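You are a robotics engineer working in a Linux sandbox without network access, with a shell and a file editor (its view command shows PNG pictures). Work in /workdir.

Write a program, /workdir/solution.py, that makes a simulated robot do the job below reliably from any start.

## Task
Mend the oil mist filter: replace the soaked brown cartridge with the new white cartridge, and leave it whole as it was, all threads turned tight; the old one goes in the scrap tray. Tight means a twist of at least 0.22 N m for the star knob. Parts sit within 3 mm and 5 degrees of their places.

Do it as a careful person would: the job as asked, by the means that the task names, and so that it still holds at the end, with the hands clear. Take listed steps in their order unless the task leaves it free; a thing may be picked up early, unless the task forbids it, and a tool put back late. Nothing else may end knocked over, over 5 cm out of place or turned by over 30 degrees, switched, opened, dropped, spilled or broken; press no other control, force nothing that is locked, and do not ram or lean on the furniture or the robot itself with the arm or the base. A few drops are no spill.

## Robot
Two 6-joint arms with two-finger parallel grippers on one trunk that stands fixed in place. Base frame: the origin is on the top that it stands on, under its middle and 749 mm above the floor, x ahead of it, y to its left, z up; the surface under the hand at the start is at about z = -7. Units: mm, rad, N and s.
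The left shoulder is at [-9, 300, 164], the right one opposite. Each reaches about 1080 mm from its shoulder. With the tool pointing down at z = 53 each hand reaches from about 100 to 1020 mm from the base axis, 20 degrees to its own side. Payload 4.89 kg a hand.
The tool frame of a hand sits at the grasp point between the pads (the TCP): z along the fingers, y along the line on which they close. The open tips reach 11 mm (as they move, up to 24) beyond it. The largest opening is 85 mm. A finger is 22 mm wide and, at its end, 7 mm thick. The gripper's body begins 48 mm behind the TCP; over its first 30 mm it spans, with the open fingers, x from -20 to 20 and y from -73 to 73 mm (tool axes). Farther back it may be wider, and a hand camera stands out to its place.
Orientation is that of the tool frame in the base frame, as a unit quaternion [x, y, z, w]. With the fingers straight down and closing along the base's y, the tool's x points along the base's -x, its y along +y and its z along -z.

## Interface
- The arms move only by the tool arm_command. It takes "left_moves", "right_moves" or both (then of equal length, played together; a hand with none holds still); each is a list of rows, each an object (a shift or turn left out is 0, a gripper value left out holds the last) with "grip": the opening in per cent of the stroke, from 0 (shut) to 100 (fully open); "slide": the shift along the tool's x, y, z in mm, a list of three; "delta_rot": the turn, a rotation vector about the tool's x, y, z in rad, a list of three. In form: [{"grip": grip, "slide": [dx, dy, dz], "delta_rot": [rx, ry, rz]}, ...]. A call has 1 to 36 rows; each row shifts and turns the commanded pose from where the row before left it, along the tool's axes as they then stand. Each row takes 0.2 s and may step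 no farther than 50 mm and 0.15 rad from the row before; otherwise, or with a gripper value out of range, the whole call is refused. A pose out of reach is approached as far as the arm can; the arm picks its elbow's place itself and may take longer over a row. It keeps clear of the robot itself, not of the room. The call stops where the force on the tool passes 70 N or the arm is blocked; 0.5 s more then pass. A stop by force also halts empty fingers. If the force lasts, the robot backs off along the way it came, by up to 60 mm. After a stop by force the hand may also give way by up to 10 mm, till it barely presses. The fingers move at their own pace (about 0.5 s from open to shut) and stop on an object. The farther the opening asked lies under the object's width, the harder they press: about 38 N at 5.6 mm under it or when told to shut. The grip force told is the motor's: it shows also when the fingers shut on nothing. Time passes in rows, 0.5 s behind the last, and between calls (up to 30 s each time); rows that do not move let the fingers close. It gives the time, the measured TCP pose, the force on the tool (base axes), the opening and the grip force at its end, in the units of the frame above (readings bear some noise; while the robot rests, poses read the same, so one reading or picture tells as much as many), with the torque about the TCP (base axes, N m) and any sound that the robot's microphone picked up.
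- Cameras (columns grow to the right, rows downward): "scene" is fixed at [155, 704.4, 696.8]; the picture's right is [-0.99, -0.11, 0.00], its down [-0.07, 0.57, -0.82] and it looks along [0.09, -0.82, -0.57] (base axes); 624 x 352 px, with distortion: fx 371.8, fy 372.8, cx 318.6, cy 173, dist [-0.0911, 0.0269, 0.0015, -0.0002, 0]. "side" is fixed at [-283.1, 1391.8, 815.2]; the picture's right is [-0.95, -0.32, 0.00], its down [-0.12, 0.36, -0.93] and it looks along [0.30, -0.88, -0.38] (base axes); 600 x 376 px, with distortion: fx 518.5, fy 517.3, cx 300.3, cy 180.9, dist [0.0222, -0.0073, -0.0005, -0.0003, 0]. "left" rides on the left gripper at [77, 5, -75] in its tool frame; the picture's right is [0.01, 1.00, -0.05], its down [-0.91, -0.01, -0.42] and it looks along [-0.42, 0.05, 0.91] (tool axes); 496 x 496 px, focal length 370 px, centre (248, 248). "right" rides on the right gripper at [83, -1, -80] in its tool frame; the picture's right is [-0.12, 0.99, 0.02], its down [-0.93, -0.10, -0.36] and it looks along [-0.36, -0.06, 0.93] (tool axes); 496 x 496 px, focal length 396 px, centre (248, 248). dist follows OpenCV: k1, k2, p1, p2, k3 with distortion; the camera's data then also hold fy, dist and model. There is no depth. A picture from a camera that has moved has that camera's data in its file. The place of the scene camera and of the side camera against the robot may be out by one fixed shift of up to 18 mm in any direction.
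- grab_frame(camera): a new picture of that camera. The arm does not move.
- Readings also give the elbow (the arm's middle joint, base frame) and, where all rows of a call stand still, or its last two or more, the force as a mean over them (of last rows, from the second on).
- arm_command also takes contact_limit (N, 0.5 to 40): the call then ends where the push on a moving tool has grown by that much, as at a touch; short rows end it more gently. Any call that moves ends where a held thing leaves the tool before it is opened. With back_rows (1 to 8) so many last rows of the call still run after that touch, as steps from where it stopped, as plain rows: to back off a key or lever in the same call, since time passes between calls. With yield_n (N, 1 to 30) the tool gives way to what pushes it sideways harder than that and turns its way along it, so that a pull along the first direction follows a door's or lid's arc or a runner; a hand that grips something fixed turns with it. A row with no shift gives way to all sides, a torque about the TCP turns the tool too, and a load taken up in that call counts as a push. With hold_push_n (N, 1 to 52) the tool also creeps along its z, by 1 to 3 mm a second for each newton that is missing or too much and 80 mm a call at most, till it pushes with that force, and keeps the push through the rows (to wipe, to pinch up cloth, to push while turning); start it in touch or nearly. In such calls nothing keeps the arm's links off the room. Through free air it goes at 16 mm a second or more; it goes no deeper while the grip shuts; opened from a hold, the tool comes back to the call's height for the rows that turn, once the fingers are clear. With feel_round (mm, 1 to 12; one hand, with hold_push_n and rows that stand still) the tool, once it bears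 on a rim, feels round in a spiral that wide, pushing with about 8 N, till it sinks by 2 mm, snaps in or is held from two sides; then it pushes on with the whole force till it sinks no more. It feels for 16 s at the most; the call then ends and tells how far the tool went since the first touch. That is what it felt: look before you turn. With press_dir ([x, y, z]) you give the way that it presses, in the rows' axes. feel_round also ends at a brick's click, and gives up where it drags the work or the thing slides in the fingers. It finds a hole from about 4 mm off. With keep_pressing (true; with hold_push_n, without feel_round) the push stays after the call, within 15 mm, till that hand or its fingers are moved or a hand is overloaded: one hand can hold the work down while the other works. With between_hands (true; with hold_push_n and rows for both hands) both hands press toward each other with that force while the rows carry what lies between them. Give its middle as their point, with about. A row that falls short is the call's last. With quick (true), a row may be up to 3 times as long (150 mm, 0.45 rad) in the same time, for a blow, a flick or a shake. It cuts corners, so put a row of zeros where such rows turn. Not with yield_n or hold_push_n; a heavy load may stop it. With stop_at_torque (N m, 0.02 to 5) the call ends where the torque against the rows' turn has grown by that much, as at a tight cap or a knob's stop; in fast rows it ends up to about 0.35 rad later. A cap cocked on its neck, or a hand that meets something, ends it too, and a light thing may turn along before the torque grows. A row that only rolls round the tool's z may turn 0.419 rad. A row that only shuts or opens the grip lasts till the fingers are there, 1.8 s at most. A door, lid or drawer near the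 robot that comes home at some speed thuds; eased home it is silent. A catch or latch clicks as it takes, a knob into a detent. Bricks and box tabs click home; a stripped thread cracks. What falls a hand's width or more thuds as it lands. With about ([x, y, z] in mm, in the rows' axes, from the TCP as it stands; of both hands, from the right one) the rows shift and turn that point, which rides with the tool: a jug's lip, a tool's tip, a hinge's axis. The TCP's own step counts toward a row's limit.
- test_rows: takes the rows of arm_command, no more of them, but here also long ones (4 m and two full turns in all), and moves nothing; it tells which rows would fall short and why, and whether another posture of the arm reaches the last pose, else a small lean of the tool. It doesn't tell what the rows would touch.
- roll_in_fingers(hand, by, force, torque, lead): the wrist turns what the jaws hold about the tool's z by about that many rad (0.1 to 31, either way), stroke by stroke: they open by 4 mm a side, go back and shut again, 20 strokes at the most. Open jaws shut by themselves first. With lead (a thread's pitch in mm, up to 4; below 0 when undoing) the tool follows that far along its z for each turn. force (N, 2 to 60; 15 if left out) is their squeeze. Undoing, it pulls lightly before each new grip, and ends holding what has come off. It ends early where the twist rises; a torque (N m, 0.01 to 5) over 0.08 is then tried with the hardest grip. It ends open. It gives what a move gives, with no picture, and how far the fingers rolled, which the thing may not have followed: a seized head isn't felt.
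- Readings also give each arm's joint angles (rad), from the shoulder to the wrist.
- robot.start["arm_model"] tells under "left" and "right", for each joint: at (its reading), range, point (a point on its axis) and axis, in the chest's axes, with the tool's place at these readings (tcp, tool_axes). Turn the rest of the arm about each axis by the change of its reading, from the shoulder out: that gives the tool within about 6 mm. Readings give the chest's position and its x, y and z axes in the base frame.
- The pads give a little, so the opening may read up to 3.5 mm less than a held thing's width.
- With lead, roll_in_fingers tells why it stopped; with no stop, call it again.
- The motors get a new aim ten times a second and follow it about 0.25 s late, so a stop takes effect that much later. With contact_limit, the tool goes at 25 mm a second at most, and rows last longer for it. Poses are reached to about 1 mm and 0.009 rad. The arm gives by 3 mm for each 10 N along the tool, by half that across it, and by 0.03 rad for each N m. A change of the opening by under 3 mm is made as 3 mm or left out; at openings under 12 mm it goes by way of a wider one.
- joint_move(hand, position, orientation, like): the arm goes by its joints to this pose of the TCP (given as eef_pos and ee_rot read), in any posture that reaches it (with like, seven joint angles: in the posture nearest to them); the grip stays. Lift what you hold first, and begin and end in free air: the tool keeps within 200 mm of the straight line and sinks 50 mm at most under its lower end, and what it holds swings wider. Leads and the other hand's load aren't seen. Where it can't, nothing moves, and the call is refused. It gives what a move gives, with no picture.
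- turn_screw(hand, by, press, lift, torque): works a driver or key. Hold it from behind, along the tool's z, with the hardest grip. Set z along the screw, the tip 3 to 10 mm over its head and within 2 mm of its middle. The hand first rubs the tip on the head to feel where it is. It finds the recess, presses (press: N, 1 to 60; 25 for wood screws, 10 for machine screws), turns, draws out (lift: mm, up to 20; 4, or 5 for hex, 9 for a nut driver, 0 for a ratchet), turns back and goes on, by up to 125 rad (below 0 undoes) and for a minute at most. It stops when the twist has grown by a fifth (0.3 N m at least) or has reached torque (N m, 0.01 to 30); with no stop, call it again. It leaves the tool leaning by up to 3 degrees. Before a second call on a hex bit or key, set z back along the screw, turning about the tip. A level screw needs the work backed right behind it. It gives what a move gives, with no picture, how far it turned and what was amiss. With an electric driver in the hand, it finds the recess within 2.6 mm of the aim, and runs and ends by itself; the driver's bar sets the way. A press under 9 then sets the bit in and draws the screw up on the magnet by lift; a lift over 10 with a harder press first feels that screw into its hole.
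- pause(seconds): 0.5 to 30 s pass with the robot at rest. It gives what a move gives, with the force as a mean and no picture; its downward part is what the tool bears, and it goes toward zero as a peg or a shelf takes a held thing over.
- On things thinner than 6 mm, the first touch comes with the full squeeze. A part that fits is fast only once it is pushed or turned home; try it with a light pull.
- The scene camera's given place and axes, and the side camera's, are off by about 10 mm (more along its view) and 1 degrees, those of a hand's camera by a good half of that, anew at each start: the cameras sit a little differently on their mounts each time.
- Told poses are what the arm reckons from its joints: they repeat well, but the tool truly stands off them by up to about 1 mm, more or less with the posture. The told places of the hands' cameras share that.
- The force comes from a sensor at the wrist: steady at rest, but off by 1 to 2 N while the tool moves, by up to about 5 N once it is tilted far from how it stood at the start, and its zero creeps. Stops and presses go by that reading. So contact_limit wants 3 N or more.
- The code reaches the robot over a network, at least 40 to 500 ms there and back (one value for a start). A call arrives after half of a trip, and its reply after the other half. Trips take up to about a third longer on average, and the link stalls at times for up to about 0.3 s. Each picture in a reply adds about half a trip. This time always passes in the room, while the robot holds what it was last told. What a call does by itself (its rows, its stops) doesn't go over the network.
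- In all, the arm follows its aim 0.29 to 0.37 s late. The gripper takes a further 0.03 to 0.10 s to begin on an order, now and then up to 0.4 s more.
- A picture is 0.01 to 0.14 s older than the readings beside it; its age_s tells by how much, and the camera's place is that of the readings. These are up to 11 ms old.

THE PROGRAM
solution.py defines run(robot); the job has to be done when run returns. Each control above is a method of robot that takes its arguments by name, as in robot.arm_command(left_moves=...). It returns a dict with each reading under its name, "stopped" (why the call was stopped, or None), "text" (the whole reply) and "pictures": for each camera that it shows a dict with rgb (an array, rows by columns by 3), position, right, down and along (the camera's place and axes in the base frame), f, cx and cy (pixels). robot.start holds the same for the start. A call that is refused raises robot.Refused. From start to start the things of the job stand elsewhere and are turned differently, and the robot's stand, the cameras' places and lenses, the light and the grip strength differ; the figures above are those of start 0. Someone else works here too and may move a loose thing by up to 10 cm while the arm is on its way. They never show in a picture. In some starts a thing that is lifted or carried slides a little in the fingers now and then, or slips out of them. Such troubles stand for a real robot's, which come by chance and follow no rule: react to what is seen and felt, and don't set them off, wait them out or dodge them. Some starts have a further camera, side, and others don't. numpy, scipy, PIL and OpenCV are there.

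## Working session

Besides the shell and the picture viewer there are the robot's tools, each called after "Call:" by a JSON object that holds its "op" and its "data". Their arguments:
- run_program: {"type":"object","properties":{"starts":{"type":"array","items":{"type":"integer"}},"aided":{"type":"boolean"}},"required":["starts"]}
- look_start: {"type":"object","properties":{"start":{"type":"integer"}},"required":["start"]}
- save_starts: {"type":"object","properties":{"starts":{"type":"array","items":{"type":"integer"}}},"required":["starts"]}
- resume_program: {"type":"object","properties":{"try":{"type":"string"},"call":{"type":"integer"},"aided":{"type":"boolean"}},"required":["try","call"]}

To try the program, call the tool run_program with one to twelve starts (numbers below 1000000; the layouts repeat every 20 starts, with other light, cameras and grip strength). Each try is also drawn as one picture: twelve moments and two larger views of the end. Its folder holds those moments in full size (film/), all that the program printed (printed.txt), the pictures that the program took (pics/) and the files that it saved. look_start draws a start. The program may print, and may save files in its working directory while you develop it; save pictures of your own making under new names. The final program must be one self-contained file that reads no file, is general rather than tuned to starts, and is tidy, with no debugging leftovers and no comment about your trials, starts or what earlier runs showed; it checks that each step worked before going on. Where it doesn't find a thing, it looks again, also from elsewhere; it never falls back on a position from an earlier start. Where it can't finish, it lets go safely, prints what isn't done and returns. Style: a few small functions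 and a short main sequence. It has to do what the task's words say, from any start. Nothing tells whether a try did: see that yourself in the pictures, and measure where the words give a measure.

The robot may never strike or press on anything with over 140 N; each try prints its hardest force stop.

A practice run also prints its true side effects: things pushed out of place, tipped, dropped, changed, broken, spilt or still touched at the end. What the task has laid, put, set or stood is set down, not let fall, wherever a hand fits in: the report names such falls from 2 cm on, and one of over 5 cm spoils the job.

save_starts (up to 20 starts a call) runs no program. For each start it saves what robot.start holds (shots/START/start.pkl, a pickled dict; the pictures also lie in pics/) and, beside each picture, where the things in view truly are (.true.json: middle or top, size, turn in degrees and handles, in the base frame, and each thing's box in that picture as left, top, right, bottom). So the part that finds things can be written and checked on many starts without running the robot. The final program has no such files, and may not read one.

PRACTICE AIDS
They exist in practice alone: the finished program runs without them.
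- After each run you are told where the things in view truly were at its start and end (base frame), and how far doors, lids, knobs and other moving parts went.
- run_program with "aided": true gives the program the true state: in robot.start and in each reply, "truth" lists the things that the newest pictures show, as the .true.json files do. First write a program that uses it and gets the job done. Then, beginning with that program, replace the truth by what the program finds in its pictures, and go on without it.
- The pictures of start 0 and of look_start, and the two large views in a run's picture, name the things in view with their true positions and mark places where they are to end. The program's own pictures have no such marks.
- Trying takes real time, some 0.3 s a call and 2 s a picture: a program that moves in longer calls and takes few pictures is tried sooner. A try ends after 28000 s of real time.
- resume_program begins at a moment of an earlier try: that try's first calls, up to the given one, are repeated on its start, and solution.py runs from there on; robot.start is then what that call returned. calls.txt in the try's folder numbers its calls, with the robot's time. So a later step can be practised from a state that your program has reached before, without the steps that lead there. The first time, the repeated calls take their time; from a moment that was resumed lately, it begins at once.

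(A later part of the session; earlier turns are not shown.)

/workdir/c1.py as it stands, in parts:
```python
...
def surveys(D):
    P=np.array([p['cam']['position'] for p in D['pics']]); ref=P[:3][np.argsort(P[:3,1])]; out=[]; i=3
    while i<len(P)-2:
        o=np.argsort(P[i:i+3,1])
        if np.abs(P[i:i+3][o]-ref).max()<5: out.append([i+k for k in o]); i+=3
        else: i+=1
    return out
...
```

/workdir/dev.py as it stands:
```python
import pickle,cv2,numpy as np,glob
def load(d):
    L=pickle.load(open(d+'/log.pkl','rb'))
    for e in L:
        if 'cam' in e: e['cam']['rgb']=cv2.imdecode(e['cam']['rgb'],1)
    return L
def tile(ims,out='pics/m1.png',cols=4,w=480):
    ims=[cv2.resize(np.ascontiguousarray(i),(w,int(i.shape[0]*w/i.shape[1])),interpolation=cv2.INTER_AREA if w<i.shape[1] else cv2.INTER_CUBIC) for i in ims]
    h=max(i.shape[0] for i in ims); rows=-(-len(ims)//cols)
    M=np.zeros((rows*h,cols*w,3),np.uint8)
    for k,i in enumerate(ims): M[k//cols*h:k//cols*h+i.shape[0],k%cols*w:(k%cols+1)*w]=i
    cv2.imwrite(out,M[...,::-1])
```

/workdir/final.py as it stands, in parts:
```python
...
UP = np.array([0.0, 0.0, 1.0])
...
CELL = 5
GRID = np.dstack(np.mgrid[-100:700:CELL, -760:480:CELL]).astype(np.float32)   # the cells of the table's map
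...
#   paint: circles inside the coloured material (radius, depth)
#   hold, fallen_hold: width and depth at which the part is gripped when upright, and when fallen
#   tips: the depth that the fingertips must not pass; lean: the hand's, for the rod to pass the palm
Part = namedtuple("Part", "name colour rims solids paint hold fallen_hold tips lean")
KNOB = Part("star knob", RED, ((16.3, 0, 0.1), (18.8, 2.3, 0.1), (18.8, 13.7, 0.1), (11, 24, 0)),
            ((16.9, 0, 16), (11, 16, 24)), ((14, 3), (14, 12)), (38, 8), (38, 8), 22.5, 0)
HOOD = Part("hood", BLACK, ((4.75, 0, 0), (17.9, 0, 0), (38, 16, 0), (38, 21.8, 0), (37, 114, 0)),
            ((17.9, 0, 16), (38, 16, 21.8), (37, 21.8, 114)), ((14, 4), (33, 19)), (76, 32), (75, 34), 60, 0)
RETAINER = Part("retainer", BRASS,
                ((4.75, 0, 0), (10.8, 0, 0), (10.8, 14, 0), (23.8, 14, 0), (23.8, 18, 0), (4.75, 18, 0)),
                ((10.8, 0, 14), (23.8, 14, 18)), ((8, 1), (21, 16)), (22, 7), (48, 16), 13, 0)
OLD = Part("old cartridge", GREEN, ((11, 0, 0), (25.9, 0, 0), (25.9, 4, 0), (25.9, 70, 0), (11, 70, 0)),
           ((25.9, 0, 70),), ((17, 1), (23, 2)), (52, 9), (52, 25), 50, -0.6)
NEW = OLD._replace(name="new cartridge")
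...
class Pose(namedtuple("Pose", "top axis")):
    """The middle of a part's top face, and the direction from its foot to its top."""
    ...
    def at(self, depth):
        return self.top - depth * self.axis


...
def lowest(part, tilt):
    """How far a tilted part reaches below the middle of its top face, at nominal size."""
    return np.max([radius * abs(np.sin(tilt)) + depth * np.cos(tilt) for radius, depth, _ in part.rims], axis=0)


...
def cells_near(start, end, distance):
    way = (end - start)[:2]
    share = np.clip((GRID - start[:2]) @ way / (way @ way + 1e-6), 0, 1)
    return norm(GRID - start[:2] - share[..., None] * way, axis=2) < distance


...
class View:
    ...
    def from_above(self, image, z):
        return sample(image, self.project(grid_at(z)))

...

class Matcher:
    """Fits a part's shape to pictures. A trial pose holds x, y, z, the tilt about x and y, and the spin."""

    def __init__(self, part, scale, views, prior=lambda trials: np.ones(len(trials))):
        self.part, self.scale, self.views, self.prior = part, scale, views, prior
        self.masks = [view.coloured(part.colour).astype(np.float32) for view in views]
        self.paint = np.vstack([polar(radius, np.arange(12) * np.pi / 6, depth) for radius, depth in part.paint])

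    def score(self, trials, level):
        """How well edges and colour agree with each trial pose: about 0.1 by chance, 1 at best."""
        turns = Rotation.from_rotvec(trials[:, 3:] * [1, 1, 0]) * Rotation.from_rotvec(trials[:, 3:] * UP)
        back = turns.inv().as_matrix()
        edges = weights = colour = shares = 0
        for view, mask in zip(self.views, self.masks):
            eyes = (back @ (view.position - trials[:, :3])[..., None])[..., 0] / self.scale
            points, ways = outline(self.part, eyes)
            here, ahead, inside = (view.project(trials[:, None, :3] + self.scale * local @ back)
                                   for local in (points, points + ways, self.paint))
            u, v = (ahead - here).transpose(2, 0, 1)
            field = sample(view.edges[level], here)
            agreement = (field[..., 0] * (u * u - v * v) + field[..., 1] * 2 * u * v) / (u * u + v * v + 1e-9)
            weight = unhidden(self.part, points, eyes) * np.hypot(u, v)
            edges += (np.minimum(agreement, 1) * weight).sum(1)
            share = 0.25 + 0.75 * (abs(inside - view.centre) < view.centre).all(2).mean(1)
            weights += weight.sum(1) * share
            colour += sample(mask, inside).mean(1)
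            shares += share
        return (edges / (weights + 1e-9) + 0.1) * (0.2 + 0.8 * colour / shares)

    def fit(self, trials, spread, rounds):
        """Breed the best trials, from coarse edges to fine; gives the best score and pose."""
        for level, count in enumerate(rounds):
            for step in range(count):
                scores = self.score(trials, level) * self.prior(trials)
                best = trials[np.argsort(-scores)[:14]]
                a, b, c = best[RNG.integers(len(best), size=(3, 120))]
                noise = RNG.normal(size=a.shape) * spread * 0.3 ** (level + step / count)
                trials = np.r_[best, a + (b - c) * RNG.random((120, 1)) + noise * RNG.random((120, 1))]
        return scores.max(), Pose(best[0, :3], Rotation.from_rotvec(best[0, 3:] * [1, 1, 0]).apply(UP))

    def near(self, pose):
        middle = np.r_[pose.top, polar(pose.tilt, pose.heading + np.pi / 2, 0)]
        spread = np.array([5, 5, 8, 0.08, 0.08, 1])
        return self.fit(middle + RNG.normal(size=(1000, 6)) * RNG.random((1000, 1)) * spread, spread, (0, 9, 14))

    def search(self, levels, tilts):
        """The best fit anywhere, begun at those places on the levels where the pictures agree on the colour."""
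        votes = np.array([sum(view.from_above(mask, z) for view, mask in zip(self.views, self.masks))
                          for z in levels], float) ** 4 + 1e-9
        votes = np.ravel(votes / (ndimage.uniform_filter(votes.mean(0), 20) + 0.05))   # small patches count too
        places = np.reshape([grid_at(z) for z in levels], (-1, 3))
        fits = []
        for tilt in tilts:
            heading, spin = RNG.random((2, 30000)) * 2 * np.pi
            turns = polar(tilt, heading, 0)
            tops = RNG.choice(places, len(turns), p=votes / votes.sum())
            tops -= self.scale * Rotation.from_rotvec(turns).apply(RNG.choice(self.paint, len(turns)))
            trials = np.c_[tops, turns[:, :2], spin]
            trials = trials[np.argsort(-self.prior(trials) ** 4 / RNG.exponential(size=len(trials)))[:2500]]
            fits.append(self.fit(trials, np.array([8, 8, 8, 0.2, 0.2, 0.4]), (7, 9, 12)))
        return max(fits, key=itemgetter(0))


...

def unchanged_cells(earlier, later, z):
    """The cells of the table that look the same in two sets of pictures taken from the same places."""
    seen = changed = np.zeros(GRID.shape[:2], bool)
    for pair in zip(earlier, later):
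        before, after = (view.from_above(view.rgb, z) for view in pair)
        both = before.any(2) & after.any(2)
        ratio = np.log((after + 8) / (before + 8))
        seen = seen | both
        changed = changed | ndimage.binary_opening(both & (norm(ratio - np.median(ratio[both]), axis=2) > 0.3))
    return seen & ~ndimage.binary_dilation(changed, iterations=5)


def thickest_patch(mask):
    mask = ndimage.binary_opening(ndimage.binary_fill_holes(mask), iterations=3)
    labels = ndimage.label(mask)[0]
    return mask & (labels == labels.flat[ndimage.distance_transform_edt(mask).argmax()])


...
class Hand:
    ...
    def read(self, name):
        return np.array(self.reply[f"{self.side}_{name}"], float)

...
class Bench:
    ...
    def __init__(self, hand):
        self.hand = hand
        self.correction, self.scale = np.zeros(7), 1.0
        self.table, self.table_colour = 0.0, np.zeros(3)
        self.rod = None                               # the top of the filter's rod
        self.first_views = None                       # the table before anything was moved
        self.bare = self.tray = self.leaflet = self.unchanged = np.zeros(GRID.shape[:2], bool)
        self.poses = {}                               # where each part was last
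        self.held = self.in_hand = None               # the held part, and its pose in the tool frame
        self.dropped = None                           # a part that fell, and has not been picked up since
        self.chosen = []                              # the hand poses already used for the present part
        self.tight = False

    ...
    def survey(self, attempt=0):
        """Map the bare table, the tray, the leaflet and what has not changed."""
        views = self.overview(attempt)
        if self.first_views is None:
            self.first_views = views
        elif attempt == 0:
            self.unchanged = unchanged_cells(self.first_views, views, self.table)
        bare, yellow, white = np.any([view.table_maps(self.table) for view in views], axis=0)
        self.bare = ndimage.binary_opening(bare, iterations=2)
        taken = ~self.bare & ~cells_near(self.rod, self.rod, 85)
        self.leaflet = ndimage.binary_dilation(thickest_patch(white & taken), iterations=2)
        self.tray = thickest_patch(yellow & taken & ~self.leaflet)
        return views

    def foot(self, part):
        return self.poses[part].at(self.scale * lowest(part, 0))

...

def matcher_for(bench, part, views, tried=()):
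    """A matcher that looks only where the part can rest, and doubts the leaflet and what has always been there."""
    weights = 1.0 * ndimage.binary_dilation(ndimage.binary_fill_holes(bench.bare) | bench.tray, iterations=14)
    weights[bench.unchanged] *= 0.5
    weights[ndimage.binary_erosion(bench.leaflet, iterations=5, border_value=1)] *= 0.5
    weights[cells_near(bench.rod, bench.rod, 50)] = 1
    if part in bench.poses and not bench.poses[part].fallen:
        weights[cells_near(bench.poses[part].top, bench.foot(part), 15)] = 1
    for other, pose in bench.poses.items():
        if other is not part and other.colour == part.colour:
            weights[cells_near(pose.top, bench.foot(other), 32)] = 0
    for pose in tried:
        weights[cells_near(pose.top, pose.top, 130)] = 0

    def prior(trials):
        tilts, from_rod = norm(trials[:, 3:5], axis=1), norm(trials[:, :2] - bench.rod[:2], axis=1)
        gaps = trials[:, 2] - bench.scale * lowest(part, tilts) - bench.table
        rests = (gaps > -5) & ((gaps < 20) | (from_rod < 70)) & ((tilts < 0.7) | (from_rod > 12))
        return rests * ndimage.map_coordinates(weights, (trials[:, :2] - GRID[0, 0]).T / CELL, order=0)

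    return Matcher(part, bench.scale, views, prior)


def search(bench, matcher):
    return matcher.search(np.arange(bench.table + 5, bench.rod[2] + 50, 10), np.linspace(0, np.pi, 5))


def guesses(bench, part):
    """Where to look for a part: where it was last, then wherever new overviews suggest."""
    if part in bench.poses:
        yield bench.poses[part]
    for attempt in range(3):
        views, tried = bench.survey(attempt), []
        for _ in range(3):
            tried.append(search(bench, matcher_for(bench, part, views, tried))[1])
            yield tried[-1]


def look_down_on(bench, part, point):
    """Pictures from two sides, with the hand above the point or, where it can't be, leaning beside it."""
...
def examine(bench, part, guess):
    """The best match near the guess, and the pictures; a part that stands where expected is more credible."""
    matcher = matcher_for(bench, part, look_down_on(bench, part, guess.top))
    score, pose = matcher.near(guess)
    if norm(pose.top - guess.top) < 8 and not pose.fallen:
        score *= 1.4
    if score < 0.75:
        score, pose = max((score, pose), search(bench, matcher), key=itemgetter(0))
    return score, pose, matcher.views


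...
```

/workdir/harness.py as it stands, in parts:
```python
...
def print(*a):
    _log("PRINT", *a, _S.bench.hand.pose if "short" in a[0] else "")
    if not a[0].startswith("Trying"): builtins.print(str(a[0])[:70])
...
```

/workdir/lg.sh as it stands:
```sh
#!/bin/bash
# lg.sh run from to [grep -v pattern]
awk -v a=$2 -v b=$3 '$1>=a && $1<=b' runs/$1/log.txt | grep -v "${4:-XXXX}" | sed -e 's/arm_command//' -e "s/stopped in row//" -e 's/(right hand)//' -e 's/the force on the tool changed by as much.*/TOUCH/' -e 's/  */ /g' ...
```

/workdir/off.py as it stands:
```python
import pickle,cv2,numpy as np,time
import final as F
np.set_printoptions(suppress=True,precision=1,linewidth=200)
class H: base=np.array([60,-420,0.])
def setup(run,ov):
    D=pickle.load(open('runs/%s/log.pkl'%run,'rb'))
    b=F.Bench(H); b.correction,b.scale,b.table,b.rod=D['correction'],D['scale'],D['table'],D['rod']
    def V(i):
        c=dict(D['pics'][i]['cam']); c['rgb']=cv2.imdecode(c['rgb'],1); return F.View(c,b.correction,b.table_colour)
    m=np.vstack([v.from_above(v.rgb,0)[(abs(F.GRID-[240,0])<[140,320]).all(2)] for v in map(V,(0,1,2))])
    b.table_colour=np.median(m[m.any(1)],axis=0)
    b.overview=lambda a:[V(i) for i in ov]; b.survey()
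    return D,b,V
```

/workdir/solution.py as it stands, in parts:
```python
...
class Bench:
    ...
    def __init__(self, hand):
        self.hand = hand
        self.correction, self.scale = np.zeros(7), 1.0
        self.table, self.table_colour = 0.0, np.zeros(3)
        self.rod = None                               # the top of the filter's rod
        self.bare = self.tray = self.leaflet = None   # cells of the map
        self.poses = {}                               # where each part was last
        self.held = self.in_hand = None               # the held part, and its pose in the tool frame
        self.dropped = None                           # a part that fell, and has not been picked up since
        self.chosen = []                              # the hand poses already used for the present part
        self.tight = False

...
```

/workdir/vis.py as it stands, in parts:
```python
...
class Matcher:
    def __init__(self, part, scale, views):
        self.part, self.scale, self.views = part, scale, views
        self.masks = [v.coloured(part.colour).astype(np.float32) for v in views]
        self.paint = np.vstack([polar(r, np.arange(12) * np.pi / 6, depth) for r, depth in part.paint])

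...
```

View /workdir/pics/m1.png

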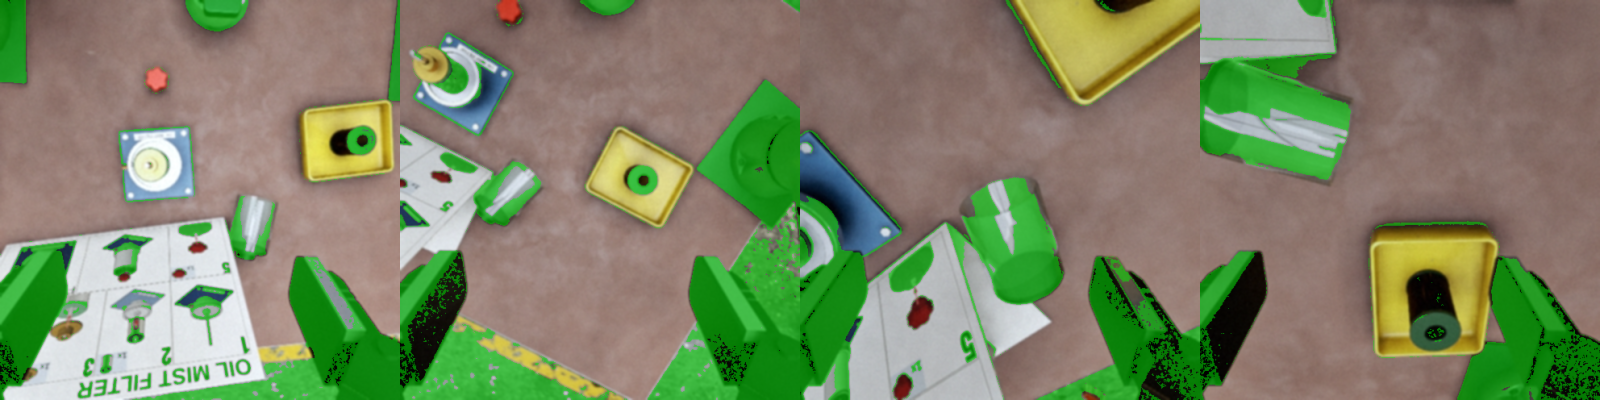

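```bash
cd /workdir && python - <<'E'
s=open('final.py').read()
def rep(a,b):
    global s
    assert s.count(a)==1,(s.count(a),a)
    s=s.replace(a,b)
rep('''    def search(self, levels, tilts):
''','''    def search(self, levels, tilts, likely=1):
''')
rep('''        votes = np.ravel(votes / (ndimage.uniform_filter(votes.mean(0), 20) + 0.05))   # small patches count too
''','''        votes = np.ravel(likely * votes / (ndimage.uniform_filter(votes.mean(0), 20) + 0.05))   # small patches count too
''')
rep('''#   hold, fallen_hold:''','''#   rests: the tilts at which it can lie on a flat top
#   hold, fallen_hold:''')
rep('"name colour rims solids paint hold','"name colour rims solids paint rests hold')
rep('((14, 3), (14, 12)), (38, 8)','((14, 3), (14, 12)), (0, 1, 1.57, 3.14), (38, 8)')
rep('((14, 4), (33, 19)), (76, 32)','((14, 4), (33, 19)), (0, 1.57, 3.14),\n            (76, 32)')
rep('((8, 1), (21, 16)), (22, 7)','((8, 1), (21, 16)), (0, 2.32, 3.14), (22, 7)')
rep('((17, 1), (23, 2)), (52, 9)','((17, 1), (23, 2)), (0, 1.57, 3.14), (52, 9)')
a=s.index('def matcher_for'); b=s.index('def guesses')
s=s[:a]+'''def likely_cells(bench, part, tried):
    """How likely the part is to be in each cell: less on the leaflet and where nothing changed, not at its twin."""
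    likely = 1.0 * ndimage.binary_dilation(ndimage.binary_fill_holes(bench.bare) | bench.tray, iterations=14)
    likely[bench.unchanged] *= 0.5
    likely[ndimage.binary_erosion(bench.leaflet, iterations=5, border_value=1)] *= 0.5
    likely[cells_near(bench.rod, bench.rod, 50)] = 1
    for other, pose in bench.poses.items():
        if other is not part and other.colour == part.colour:
            likely[cells_near(pose.top, bench.foot(other), 32)] = 0
        elif other is part and not pose.fallen:
            likely[cells_near(pose.top, pose.top, 15)] = 1
    for pose in tried:
        likely[cells_near(pose.top, pose.top, 100)] = 0
    return likely


class Finder(Matcher):
    """A matcher that favours the places and poses in which the part can have come to rest."""

    def __init__(self, bench, part, views, tried=()):
        super().__init__(part, bench.scale, views)
        self.table, self.rod, self.likely = bench.table, bench.rod, likely_cells(bench, part, tried)

    def prior(self, trials):
        tilts, from_rod = norm(trials[:, 3:5], axis=1), norm(trials[:, :2] - self.rod[:2], axis=1)
        gaps = trials[:, 2] - self.scale * lowest(self.part, tilts) - self.table
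        supported = (gaps > -5) & ((gaps < 20) | (from_rod < 70)) & ((tilts < 0.7) | (from_rod > 12))
        flat = (gaps < 10) & (abs(tilts[:, None] - self.part.rests).min(1) < 0.2)
        likely = ndimage.map_coordinates(self.likely, (trials[:, :2] - GRID[0, 0]).T / CELL, order=0)
        return supported * likely * np.where(flat | (from_rod < 12), 1, 0.75)

    def anywhere(self):
        levels = np.arange(self.table + 5, self.rod[2] + 50, 10)
        return self.search(levels, (0.5, *self.part.rests), self.likely ** 4 + 1e-6)


'''+s[b:]
rep('''    def __init__(self, part, scale, views, prior=lambda trials: np.ones(len(trials))):
        self.part, self.scale, self.views, self.prior = part, scale, views, prior
''','''    def __init__(self, part, scale, views):
        self.part, self.scale, self.views = part, scale, views
''')
rep('''    def score(self, trials, level):
''','''    def prior(self, trials):
        return np.ones(len(trials))

    def score(self, trials, level):
''')
rep("search(bench, matcher_for(bench, part, views, tried))[1]","Finder(bench, part, views, tried).anywhere()[1]")
rep('''    matcher = matcher_for(bench, part, look_down_on(bench, part, guess.top))
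    score, pose = matcher.near(guess)''','''    finder = Finder(bench, part, look_down_on(bench, part, guess.top))
    score, pose = finder.near(guess)''')
rep('''search(bench, matcher), key=itemgetter(0))
    return score, pose, matcher.views''','''finder.anywhere(), key=itemgetter(0))
    return score, pose, finder.views''')
open('final.py','w').write(s)
E
cat > c4.py <<'E'
# every drop on record: does the overview search put a guess near the part?
import sys,glob,re,numpy as np,final as F,time
from off import setup
from c1 import surveys
N={F.KNOB:"star knob",F.HOOD:"filter hood",F.RETAINER:"brass retainer",F.OLD:"soaked brown cartridge",F.NEW:"white cartridge"}
for d in sorted(sum([glob.glob('runs/%s*'%a) for a in sys.argv[1:]],[])):
    ev=[(int(l.split()[0]),p) for l in open(d+'/log.txt') for p in N if 'Trying the '+p.name in l and ('drop' in l or 'slipped' in l)]
    if not ev: continue
    D,b,V=setup(d[5:],(0,1,2)); S=surveys(D); b.first_views=[V(i) for i in S[0]]
    for call,p in ev:
        s=next((s for s in S if D['pics'][min(s)]['call']>call),None)
        if s is None: continue
        b.overview=lambda a:[V(i) for i in s]; vs=b.survey(); TT=D['pics'][max(s)]['T']; T=TT[N[p]]
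        b.poses={q:F.Pose(np.array(TT[N[q]]['centre'])+[0,0,35],F.UP) for q in (F.OLD,F.NEW) if q is not p}
        tried=[];o=''
        for _ in range(2):
            sc,pose=F.Finder(b,p,vs,tried).anywhere(); tried.append(pose); e=np.linalg.norm(pose.at(b.scale*F.lowest(p,0)/2)-T['centre']); o+=' | %.2f e%.0f t%.0f'%(sc,e,np.degrees(pose.tilt))
        print(d[5:].replace('start',''),p.name[:4],np.int32(T['centre']),T['tilt'],o,flush=True)
E
export OMP_NUM_THREADS=1; (python c4.py 022_start1 > /tmp/a.txt &  python c4.py 022_start2 022_start8 022_start9 023 > /tmp/b.txt; wait); cat /tmp/a.txt /tmp/b.txt
```

```text
022_10 new  [ 300 -113   84] 0  | 0.68 e1 t0 | 0.24 e382 t150
022_10 reta [ 300 -113  128] 0  | 0.47 e1 t0 | 0.35 e426 t122
022_10 hood [ 285 -111  128] 22  | 0.48 e1 t23 | 0.20 e349 t91
022_10 star [ 300 -113  181] 0  | 0.66 e1 t1 | 0.11 e190 t87
022_11 star [194   7   7] 0  | 0.65 e4 t6 | 0.09 e250 t45
022_11 reta [271 -23   4] 0  | 0.70 e4 t3 | 0.17 e415 t125
022_11 old  [149 242  32] 0  | 0.46 e3 t2 | 0.21 e279 t94
022_11 old  [176 221  32] 0  | 0.58 e3 t2 | 0.10 e239 t95
022_14 reta [369 -26   1] 0  | 0.64 e4 t0 | 0.13 e202 t122
022_14 hood [-68 177  29] 90  | 0.33 e204 t170 | 0.27 e555 t86
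022_15 old  [205 252  34] 0  | 0.63 e7 t2 | 0.11 e216 t88
022_15 old  [234 253  34] 0  | 0.64 e6 t2 | 0.12 e221 t88
022_15 new  [291 -96  83] 0  | 0.74 e3 t0 | 0.26 e345 t86
022_15 reta [ 301 -256    5] 0  | 0.59 e568 t124 | 0.51 e2 t2
022_15 hood [456 232  32] 90  | 0.37 e1 t91 | 0.22 e226 t100
022_15 hood [398  75  32] 90  | 0.22 e199 t101 | 0.21 e27 t100
022_16 star [242 -93  10] 0  | 0.81 e2 t3 | 0.06 e130 t98
022_16 reta [ 475 -178    7] 0  | 0.58 e2 t1 | 0.29 e406 t124
022_16 hood [ 348 -110  123] 1  | 0.57 e2 t1 | 0.25 e264 t101
022_18 reta [ 203 -185    4] 0  | 0.69 e1 t1 | 0.11 e139 t136
022_18 reta [ 204 -168    4] 0  | 0.68 e1 t0 | 0.13 e356 t122
022_18 hood [198 105  34] 90  | 0.40 e3 t90 | 0.19 e84 t90
022_2 reta [ 415 -196    0] 0  | 0.51 e1 t2 | 0.28 e316 t122
022_2 reta [ 406 -285    0] 0  | 0.53 e2 t0 | 0.28 e387 t122
022_2 old  [ -87 -267 -724] 90  | 0.27 e845 t86 | 0.08 e853 t88
022_2 old  [ -87 -267 -724] 90  | 0.26 e862 t90 | 0.07 e786 t86
022_2 hood [293 -80 118] 2  | 0.65 e2 t2 | 0.21 e286 t95
022_23 star [ 211 -220    9] 180  | 0.53 e1 t178 | 0.10 e172 t83
022_23 reta [ 386 -613    6] 0  | 0.26 e794 t121 | 0.25 e4 t5
022_8 old  [349 117  32] 0  | 0.58 e2 t0 | 0.24 e352 t155
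022_8 new  [264 -74  86] 0  | 0.75 e2 t0 | 0.18 e232 t153
022_8 new  [264 -74  86] 0  | 0.76 e1 t0 | 0.20 e233 t153
022_9 star [ 316 -249   10] 0  | 0.45 e2 t5 | 0.09 e348 t66
022_9 star [ 316 -302   10] 0  | 0.57 e1 t3 | 0.11 e220 t70
022_9 hood [ 316 -148  151] 9  | 0.51 e2 t9 | 0.18 e641 t94
022_9 old  [408  63  39] 0  | 0.79 e1 t0 | 0.26 e278 t83
022_9 new  [144   2  26] 90  | 0.56 e1 t90 | 0.20 e265 t82
```

```bash
cd /workdir && cat > c5.py <<'E'
import sys,numpy as np,final as F,cv2
from off import setup
from c1 import surveys
from dev import tile
ims=[]
for a in sys.argv[1:]:
    run,call,p=a.split(':'); p=getattr(F,p); D,b,V=setup(run,(0,1,2)); S=surveys(D); b.first_views=[V(i) for i in S[0]]
    s=next(s for s in S if D['pics'][min(s)]['call']>int(call))
    b.overview=lambda a:[V(i) for i in s]; vs=b.survey(); f=F.Finder(b,p,vs)
    for t in (0.5,*p.rests):
        sc,pose=f.search(np.arange(b.table + 5, b.rod[2] + 50, 10),[t],f.likely**4+1e-6); print(a,t,'%.2f'%sc,pose.top,np.degrees(pose.tilt).round())
    g=lambda x:np.ascontiguousarray(x[::-1,::-1].astype(np.uint8))
    ims+=[g(np.max([v.from_above(v.rgb,b.table) for v in vs],0)),g(np.dstack([f.likely*200,f.likely*200,sum(v.from_above(m,b.table+20) for v,m in zip(vs,f.masks))*85]))]
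tile(ims,cols=4,w=420)
E
grep -h "again" runs/022_start15/log.txt runs/022_start14/log.txt | cut -c1-70
```

```text
 225  422 PRINT Trying the old cartridge again: drop 
 260  478 PRINT Trying the old cartridge again: drop 
 338  600 PRINT Trying the new cartridge again: drop 
 372  668      arm_command [291.1, -96.6, 108.3] w 49.6 F [-1.0, -1.0,
 404  719 PRINT Trying the retainer again: it slipped from the fingers
 464  810 PRINT Trying the hood again: it is no longer where it was 
 495  858 PRINT Trying the hood again: it slipped from the fingers 
 622 1100 PRINT Trying the hood again: it slipped from the fingers 
 692 1265 PRINT Trying the hood again: the fingers met something on th
 773 1462 PRINT Trying the hood again: the fingers met something on th
 839 1542 PRINT Trying the hood again: the fingers met something on th
 884 1630 PRINT Trying the hood again: the fingers met something on th
 910 1668 PRINT Trying the hood again: the fingers met something on th
 966 1790 PRINT Trying the hood again: the fingers met something on th
1009 1862 PRINT Trying the hood again: the fingers met something on th
 189  366 PRINT Trying the retainer again: drop 
 346  627      arm_command [241.6, -116.7, 141.3] w 21.2 F [-0.4, 0.3,
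 384  687 PRINT Trying the hood again: drop 
 501  907 PRINT Trying the hood again: the fingers missed it 
 608  998 PRINT Trying the hood again: the hand finds no way to reach 
```

```bash
cd /workdir && python c5.py 022_start15:404:RETAINER 022_start15:622:HOOD; ./lg.sh 022_start15 622 775 "test" | cut -c1-130 | head -40
```

```text
022_start15:404:RETAINER 0.5 0.51 [ 301.6 -257.6   11.4] 2.0
022_start15:404:RETAINER 0 0.51 [ 301.5 -257.7   11.4] 2.0
022_start15:404:RETAINER 2.32 0.57 [213.3 297.7  18.7] 124.0
022_start15:404:RETAINER 3.14 0.48 [ 301.5 -256.6   -6.7] 180.0
022_start15:622:HOOD 0.5 0.18 [ 437.5 -280.5  108.6] 11.0
022_start15:622:HOOD 0 0.15 [251.  214.9 107.4] 11.0
022_start15:622:HOOD 1.57 0.22 [243.9 268.9  36.9] 97.0
022_start15:622:HOOD 3.14 0.16 [ 302.9 -109.9   -6.5] 179.0
 622 1100 [308.1, 88.4, 233.7] w 0.0 F [0.1, 0.1, 0.4] Tz -0.04 [' 7 : the held thing left the tool; the commanded pose is now the
 622 1100 PRINT Trying the hood again: it slipped from the fingers 
 641 1122 near hood [135, 136] 0.07 [307.1 98. 115.1] tilt 9.7 err [-92.7 14. 29.4] tilt 90
 641 1122 search hood [135, 136] 0.29 [452.6 76. 26.6] tilt 98.1 err [2. -10.8 2.3] tilt 90
 649 1138 search hood [137, 138, 139] 0.33 [16.1 0.3 -3.2] tilt 165.4 err [-368.1 -75.1 17.5] tilt 90
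 655 1153 near hood [140, 141] 0.23 [17.7 -7.5 5.5] tilt 168.0 err [-369. -81.9 26.7] tilt 90
 655 1153 search hood [140, 141] 0.26 [0.3 24.9 1.3] tilt 149.4 err [-373.7 -64. 16.1] tilt 90
 655 1153 search hood [137, 138, 139] 0.26 [368.9 -29.1 25.7] tilt 98.9 err [24.6 -99.8 2.1] tilt 90
 661 1175 near hood [142, 143] 0.21 [366.7 -25.8 24.4] tilt 102.5 err [21.2 -92.6 4.2] tilt 90
 661 1175 search hood [142, 143] 0.24 [371.2 41.2 36.6] tilt 100.5 err [-21.3 19.5 14.5] tilt 90
 661 1175 search hood [137, 138, 139] 0.24 [438.3 -294.2 20.5] tilt 128.9 err [82.4 -373.9 22.7] tilt 90
 667 1198 near hood [144, 145] 0.30 [437.5 -292.1 25.4] tilt 128.7 err [81.7 -371.7 27.4] tilt 90
 667 1198 search hood [144, 145] 0.30 [438.5 -289. 24.5] tilt 129.2 err [82.4 -369.4 26.9] tilt 90
 675 1215 search hood [146, 147, 148] 0.23 [232.2 265.5 48.9] tilt 93.0 err [-159.3 136.5 19.7] tilt 90
 681 1230 near hood [149, 150] 0.19 [231.2 265.6 45.7] tilt 92.4 err [-159.3 136.7 15.9] tilt 90
 681 1230 search hood [149, 150] 0.32 [125. 413.4 36.3] tilt 124.7 err [-273.3 293.6 35.3] tilt 90
 681 1230 search hood [146, 147, 148] 0.21 [438.1 -291.5 23.4] tilt 128.8 err [82. -372.9 25.6] tilt 90
 687 1251 near hood [151, 152] 0.34 [438.4 -289.8 24.9] tilt 129.0 err [82. -372.3 27.2] tilt 90
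 687 1251 search hood [151, 152] 0.35 [438.3 -288.8 25.4] tilt 129.0 err [81.8 -371.7 27.6] tilt 90
 687 1251 FOUND hood [438.3 -288.8 25.4] seat [147.5 -192.1 -135.2] tilt 129.0 err [81.8 -371.7 27.6] tilt 90
 688 1251 choose hood [462.4 -293.4 46.6] yaw -0.19 lean 0.70 room [-5. -9. 37. 120. 73.]
 692 1265 [462.5, -293.3, 118.5] w 85.2 F [-0.3, -0.9, 1.0] Tz 0.07 [' 11 : TOUCH
 692 1265 PRINT Trying the hood again: the fingers met something on the way down 
 711 1289 near hood [156, 157] 0.31 [439. -292. 26.8] tilt 129.6 err [82.6 -372. 29.5] tilt 90
 711 1289 search hood [156, 157] 0.31 [440.5 -292.2 27.1] tilt 131.5 err [83.1 -371.8 31.2] tilt 90
 719 1305 search hood [158, 159, 160] 0.33 [23.1 3. -2.4] tilt 166.4 err [-363.8 -78.3 18.6] tilt 90
 725 1318 near hood [161, 162] 0.25 [17.2 12.4 -1.2] tilt 165.7 err [-369.2 -69.4 19.5] tilt 90
 725 1318 search hood [161, 162] 0.32 [19.7 -33. 2.7] tilt 153.8 err [-367.9 -86.4 19.6] tilt 90
 725 1318 search hood [158, 159, 160] 0.22 [246.8 266.3 46.4] tilt 103.1 err [-137.7 140.1 26.7] tilt 90
 731 1340 near hood [163, 164] 0.18 [245.2 260.1 41.9] tilt 119.7 err [-142.3 138.9 36.9] tilt 90
 731 1340 search hood [163, 164] 0.31 [149.3 418.7 54.3] tilt 89.7 err [-280.2 299.3 22. ] tilt 90
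 731 1340 search hood [158, 159, 160] 0.26 [369.6 -30.2 25.8] tilt 98.8 err [25.2 -100. 2.1] tilt 90
 737 1362 near hood [165, 166] 0.22 [367.9 -27.9 26.4] tilt 97.0 err [23.9 -100.4 1. ] tilt 90
 737 1362 search hood [165, 166] 0.26 [366.5 -26.5 23. ] tilt 124.9 err [12.1 -92. 22.2] tilt 90
 745 1379 search hood [167, 168, 169] 0.23 [229.2 266.9 46.7] tilt 91.4 err [-161.2 137.9 16.1] tilt 90
 751 1397 near hood [170, 171] 0.20 [231.4 266.1 45.3] tilt 92.3 err [-159.9 137.1 15.5] tilt 90
 751 1397 search hood [170, 171] 0.32 [124.2 416.5 38.8] tilt 122.5 err [-273.9 295.6 36.1] tilt 90
 751 1397 search hood [167, 168, 169] 0.25 [622.8 56.2 106.2] tilt 57.8 err [178.8 -21.1 45.1] tilt 90
 758 1421 near hood [172, 173] 0.09 [649.6 54.2 100.5] tilt 49.5 err [210.2 -20.9 33.1] tilt 90
 758 1421 search hood [172, 173] 0.31 [417.4 -12.9 26.2] tilt 107.1 err [68.5 -70.6 10.2] tilt 90
```

View /workdir/pics/m1.png

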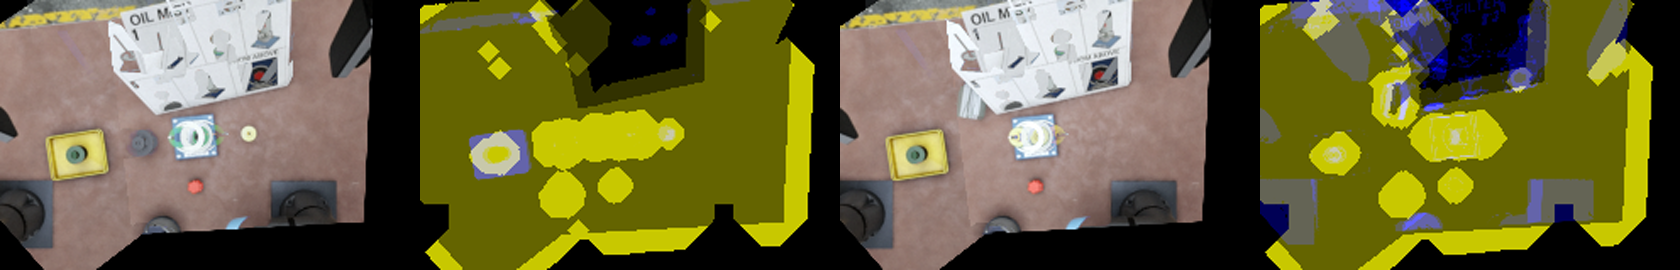

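```bash
cd /workdir && python - <<'E'
s=open('final.py').read()
def rep(a,b):
    global s
    assert s.count(a)==1,(s.count(a),a)
    s=s.replace(a,b)
a=s.index('def unchanged_cells'); b=s.index('def thickest_patch')
s=s[:a]+'''def changes(earlier, later, z):
    """For each cell of the table, the share of the pairs of pictures, each from one place, that differ there."""
    seen, changed = 0.01, 0.007
    for pair in zip(earlier, later):
        before, after = (view.from_above(view.rgb, z) for view in pair)
        both = before.any(2) & after.any(2)
        ratio = np.log((after + 8) / (before + 8))
        seen += both
        changed += ndimage.binary_opening(both & (norm(ratio - np.median(ratio[both]), axis=2) > 0.2))
    return ndimage.maximum_filter(changed / seen, 5)


'''+s[b:]
rep('''        self.first_views = None                       # the table before anything was moved
        self.bare = self.tray = self.leaflet = self.unchanged = np.zeros(GRID.shape[:2], bool)
''','''        self.bare = self.tray = self.leaflet = None   # cells of the map
        self.first_views, self.changed = None, 1.0    # the table as it was, and how far each cell differs now
''')
rep("and what has not changed.","and what has changed.")
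rep("self.unchanged = unchanged_cells(","self.changed = changes(")
rep('''    likely = 1.0 * ndimage.binary_dilation(ndimage.binary_fill_holes(bench.bare) | bench.tray, iterations=14)
    likely[bench.unchanged] *= 0.5
    likely[ndimage.binary_erosion(bench.leaflet, iterations=5, border_value=1)] *= 0.5
''','''    table = ndimage.binary_dilation(ndimage.binary_fill_holes(bench.bare) | bench.tray, iterations=14)
    likely = table * (0.5 + 0.5 * bench.changed * ~ndimage.binary_erosion(bench.leaflet, iterations=9, border_value=1))
''')
rep('''        tilts, from_rod = norm(trials[:, 3:5], axis=1), norm(trials[:, :2] - self.rod[:2], axis=1)
''','''        tilts, from_rod = norm(trials[:, 3:5], axis=1), norm(trials[:, :2] - self.rod[:2], axis=1)
        middles = trials[:, :3] - self.scale * lowest(self.part, 0) / 2 * axes_of(trials)
''')
rep(".min(1) < 0.2)",".min(1) < 0.13)")
rep("(trials[:, :2] - GRID[0, 0]).T","(middles[:, :2] - GRID[0, 0]).T")
rep("Pose(best[0, :3], Rotation.from_rotvec(best[0, 3:] * [1, 1, 0]).apply(UP))","Pose(best[0, :3], axes_of(best)[0])")
rep('''class Matcher:
''','''def axes_of(trials):
    return Rotation.from_rotvec(trials[:, 3:] * [1, 1, 0]).apply(UP)


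class Matcher:
''')
rep("(0, 1, 1.57, 3.14)","(0, 1, 1.57, 3.14)")
open('final.py','w').write(s)
E
export OMP_NUM_THREADS=1; (python c4.py 022_start1 > /tmp/a.txt &  python c4.py 022_start2 022_start8 022_start9 > /tmp/b.txt; wait); cat /tmp/a.txt /tmp/b.txt | awk -F'|' '{split($2,a," "); split($3,b," "); if (a[1]<0.47||b[1]>0.27) print}'
```

```text
022_10 reta [ 300 -113  128] 0  | 0.47 e1 t1 | 0.34 e405 t100
022_11 old  [149 242  32] 0  | 0.46 e4 t2 | 0.11 e332 t83
022_14 hood [-68 177  29] 90  | 0.19 e391 t173 | 0.19 e420 t177
022_15 hood [456 232  32] 90  | 0.36 e1 t90 | 0.22 e197 t97
022_15 hood [398  75  32] 90  | 0.29 e3 t89 | 0.25 e372 t172
022_16 reta [ 475 -178    7] 0  | 0.58 e2 t1 | 0.28 e357 t129
022_18 hood [198 105  34] 90  | 0.40 e3 t90 | 0.23 e70 t84
022_2 reta [ 406 -285    0] 0  | 0.53 e2 t0 | 0.28 e418 t129
022_2 old  [ -87 -267 -724] 90  | 0.18 e860 t50 | 0.08 e859 t87
022_2 old  [ -87 -267 -724] 90  | 0.25 e894 t50 | 0.08 e846 t83
022_23 reta [ 386 -613    6] 0  | 0.25 e9 t179 | 0.18 e785 t129
022_9 star [ 316 -249   10] 0  | 0.45 e2 t7 | 0.10 e196 t7
```

```bash
cd /workdir && (cat final.py harness.py; echo "_SEED = 0"; cat drop.py) > solution.py && python -c "import solution"
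```

```text
(no output)
```

Call:
{"op": "run_program", "data": {"starts": [17,19,14,15,18,23,5,13], "aided": true}}

```text
start 17: the program ran to its end; ended at 1221 s after 624 calls; force stops 0; side effects: none; picture: runs/024_start17/film.png
truly, at the start (base frame, mm): white cartridge middle [232.0, -54.0, 32.0], turned 168.0 degrees; brass retainer middle [360.0, -77.0, 125.0], turned -90.0 degrees; filter hood middle [360.0, -77.0, 105.0], turned -90.0 degrees; star knob middle [360.0, -77.0, 169.0], turned -90.0 degrees; soaked brown cartridge middle [360.0, -77.0, 84.0], turned -90.0 degrees; mist scrap top [375.0, 87.0, 4.0], turned 91.0 degrees; scrap tray middle [375.0, 87.0, 16.0], turned 91.0 degrees
truly, at the end (base frame, mm): white cartridge middle [360.0, -77.0, 84.0], turned -154.0 degrees; brass retainer middle [360.0, -77.0, 125.0], turned -90.0 degrees; filter hood middle [360.0, -77.0, 105.0], turned -107.0 degrees; star knob middle [360.0, -77.0, 169.0], turned 79.0 degrees; soaked brown cartridge middle [377.0, 87.0, 37.0], turned -112.0 degrees; mist scrap top [375.0, 87.0, 4.0], turned 91.0 degrees; scrap tray middle [375.0, 87.0, 16.0], turned 91.0 degrees; leaflet middle [597.0, -51.0, 134.0], turned -99.0 degrees
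The filter is mended and the old cartridge is in the tray.

start 19: the program ran to its end; ended at 992 s after 548 calls; force stops 0; side effects: none; picture: runs/024_start19/film.png
truly, at the start (base frame, mm): white cartridge middle [184.0, -67.0, 28.0], turned -28.0 degrees; brass retainer middle [321.0, -130.0, 125.0], turned -97.0 degrees; filter hood middle [321.0, -130.0, 104.0], turned -97.0 degrees; star knob middle [321.0, -130.0, 173.0], turned -107.0 degrees; soaked brown cartridge middle [321.0, -130.0, 83.0], turned -97.0 degrees; mist scrap top [365.0, 112.0, -1.0], turned 158.0 degrees; leaflet middle [595.0, -89.0, 134.0], turned -98.0 degrees; scrap tray middle [365.0, 112.0, 10.0], turned 158.0 degrees
truly, at the end (base frame, mm): white cartridge middle [321.0, -130.0, 83.0], turned 56.0 degrees; filter hood middle [321.0, -130.0, 104.0], turned -97.0 degrees; star knob middle [321.0, -130.0, 171.0], turned -15.0 degrees; soaked brown cartridge middle [367.0, 111.0, 33.0], turned -9.0 degrees; mist scrap top [365.0, 112.0, -1.0], turned 158.0 degrees; scrap tray middle [365.0, 112.0, 10.0], turned 158.0 degrees; leaflet middle [595.0, -89.0, 134.0], turned -98.0 degrees
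The filter is mended and the old cartridge is in the tray.

start 14: the program ran to its end; ended at 867 s after 564 calls; force stops 8, the hardest at 102 N; side effects: none; picture: runs/024_start14/film.png
truly, at the start (base frame, mm): white cartridge middle [283.0, -8.0, 26.0], turned -147.0 degrees; brass retainer middle [240.0, -116.0, 122.0], turned -100.0 degrees; filter hood middle [240.0, -116.0, 101.0], turned -100.0 degrees; star knob middle [240.0, -116.0, 169.0], turned 140.0 degrees; soaked brown cartridge middle [240.0, -116.0, 80.0], turned -100.0 degrees; mist scrap top [321.0, 129.0, -3.0], turned 119.0 degrees; leaflet middle [491.0, -238.0, 122.0], turned -104.0 degrees; scrap tray middle [321.0, 129.0, 8.0], turned 119.0 degrees
truly, at the end (base frame, mm): white cartridge middle [283.0, -8.0, 26.0], turned -147.0 degrees; filter hood middle [241.0, -116.0, 101.0], turned -102.0 degrees; star knob middle [202.0, -162.0, 12.0], turned -147.0 degrees; soaked brown cartridge middle [240.0, -116.0, 80.0], turned -100.0 degrees; mist scrap top [321.0, 129.0, -3.0], turned 119.0 degrees
Stopped: the star knob does not get to its place. Not done: take off t

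start 15: the program ran to its end; ended at 1638 s after 1041 calls; force stops 0; side effects: none; picture: runs/024_start15/film.png
truly, at the start (base frame, mm): white cartridge middle [121.0, 56.0, 30.0], turned -34.0 degrees; brass retainer middle [291.0, -96.0, 125.0], turned -84.0 degrees; filter hood middle [291.0, -96.0, 104.0], turned -84.0 degrees; star knob middle [291.0, -96.0, 173.0], turned 48.0 degrees; soaked brown cartridge middle [291.0, -96.0, 83.0], turned -84.0 degrees; mist scrap top [238.0, 244.0, 0.0], turned -81.0 degrees; leaflet middle [490.0, -156.0, 122.0], turned -77.0 degrees
truly, at the end (base frame, mm): white cartridge middle [291.0, -96.0, 83.0], turned -16.0 degrees; brass retainer middle [290.0, -96.0, 125.0], turned 129.0 degrees; filter hood middle [291.0, -96.0, 104.0], turned 173.0 degrees; star knob middle [291.0, -96.0, 170.0], turned 66.0 degrees; soaked brown cartridge middle [240.0, 246.0, 34.0], turned -129.0 degrees; mist scrap top [238.0, 244.0, 0.0], turned -81.0 degrees; scrap tray middle [238.0, 244.0, 11.0], turned -81.0 degrees
The filter is mended and the old cartridge is in the tray.

start 18: the program ran to its end; ended at 413 s after 211 calls; force stops 0; side effects: none; picture: runs/024_start18/film.png
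truly, at the start (base frame, mm): white cartridge middle [331.0, 86.0, 31.0], turned -157.0 degrees; brass retainer middle [311.0, -44.0, 137.0], turned -92.0 degrees; filter hood middle [311.0, -44.0, 114.0], turned -92.0 degrees; star knob middle [311.0, -44.0, 187.0], turned -92.0 degrees; soaked brown cartridge middle [311.0, -44.0, 91.0], turned -92.0 degrees; mist scrap top [287.0, 197.0, -2.0], turned 172.0 degrees; leaflet middle [571.0, 1.0, 135.0], turned -90.0 degrees
truly, at the end (base frame, mm): white cartridge middle [331.0, 86.0, 31.0], turned -157.0 degrees; brass retainer middle [311.0, -44.0, 137.0], turned -124.0 degrees; filter hood middle [314.0, -28.0, 137.0], turned -161.0 degrees; star knob middle [310.0, -199.0, 7.0], turned -53.0 degrees; soaked brown cartridge middle [311.0, -44.0, 91.0], turned -130.0 degrees; mist scrap top [287.0, 197.0, -2.0], turned 172.0 degrees; leaflet middle [571.0, 1.0, 135.0], turned -90.0 degrees; scrap tray middle [287.0, 197.0, 9.0], turned 172.0 degrees
Stopped: the arm fell short of its aim. Not done: take off the hood; t

start 23: the program ran to its end; ended at 1590 s after 970 calls; force stops 0; side effects: mist retainer was dropped, not set down; mist cartridge was dropped, not set down; picture: runs/024_start23/film.png
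truly, at the start (base frame, mm): white cartridge middle [273.0, 50.0, 33.0], turned -49.0 degrees; brass retainer middle [256.0, -78.0, 138.0], turned -82.0 degrees; filter hood middle [256.0, -78.0, 115.0], turned -82.0 degrees; star knob middle [256.0, -78.0, 188.0], turned -129.0 degrees; soaked brown cartridge middle [256.0, -78.0, 92.0], turned -82.0 degrees; mist scrap top [150.0, 187.0, 1.0], turned 92.0 degrees; leaflet middle [473.0, -71.0, 124.0], turned -74.0 degrees
truly, at the end (base frame, mm): white cartridge middle [256.0, -77.0, 92.0], turned 23.0 degrees; brass retainer middle [256.0, -77.0, 138.0], turned -69.0 degrees; filter hood middle [150.0, 45.0, 56.0], turned 77.0 degrees; star knob middle [275.0, -230.0, 9.0], turned 60.0 degrees; soaked brown cartridge middle [151.0, 185.0, 37.0], turned 3.0 degrees; mist scrap top [150.0, 187.0, 1.0], turned 92.0 degrees
Stopped: the hood does not get to its place. Not done: refit the hood;

start 5: the program ran to its end; ended at 1496 s after 780 calls; force stops 0; side effects: mist cartridge old was dropped, not set down; picture: runs/024_start5/film.png
truly, at the start (base frame, mm): white cartridge middle [229.0, 57.0, 28.0], turned -31.0 degrees; brass retainer middle [270.0, -138.0, 125.0], turned -96.0 degrees; filter hood middle [270.0, -138.0, 104.0], turned -96.0 degrees; star knob middle [270.0, -138.0, 171.0], turned -105.0 degrees; soaked brown cartridge middle [270.0, -138.0, 82.0], turned -96.0 degrees; mist scrap top [277.0, 229.0, -1.0], turned -97.0 degrees; leaflet middle [515.0, -89.0, 120.0], turned -106.0 degrees
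truly, at the end (base frame, mm): white cartridge middle [223.0, 59.0, 28.0], turned -40.0 degrees; brass retainer middle [145.0, -15.0, 3.0], turned 74.0 degrees; filter hood middle [300.0, -294.0, 50.0], turned -95.0 degrees; star knob middle [333.0, 7.0, 6.0], turned 110.0 degrees; soaked brown cartridge middle [290.0, 27.0, 20.0], turned -15.0 degrees; mist scrap top [277.0, 229.0, -1.0], turned -97.0 degrees
Stopped: the old cartridge does not get to its place. Not done: put th

start 13: the program ran to its end; ended at 706 s after 336 calls; force stops 0; side effects: mist hood on the floor; picture: runs/024_start13/film.png
truly, at the start (base frame, mm): white cartridge middle [196.0, -19.0, 27.0], turned -133.0 degrees; brass retainer middle [293.0, -171.0, 122.0], turned -102.0 degrees; filter hood middle [293.0, -171.0, 101.0], turned -102.0 degrees; star knob middle [293.0, -171.0, 167.0], turned 104.0 degrees; soaked brown cartridge middle [293.0, -171.0, 80.0], turned -102.0 degrees; mist scrap top [339.0, 183.0, -3.0], turned -104.0 degrees; leaflet middle [473.0, -266.0, 127.0], turned -99.0 degrees; scrap tray middle [339.0, 183.0, 8.0], turned -104.0 degrees
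truly, at the end (base frame, mm): white cartridge middle [192.0, -32.0, 27.0], turned -133.0 degrees; brass retainer middle [293.0, -171.0, 122.0], turned -102.0 degrees; star knob middle [145.0, -155.0, 5.0], turned -38.0 degrees; soaked brown cartridge middle [293.0, -171.0, 80.0], turned -102.0 degrees; mist scrap top [340.0, 184.0, -3.0], turned -104.0 degrees
Stopped: the hood is nowhere to be seen. Not done: take off the hood;
```

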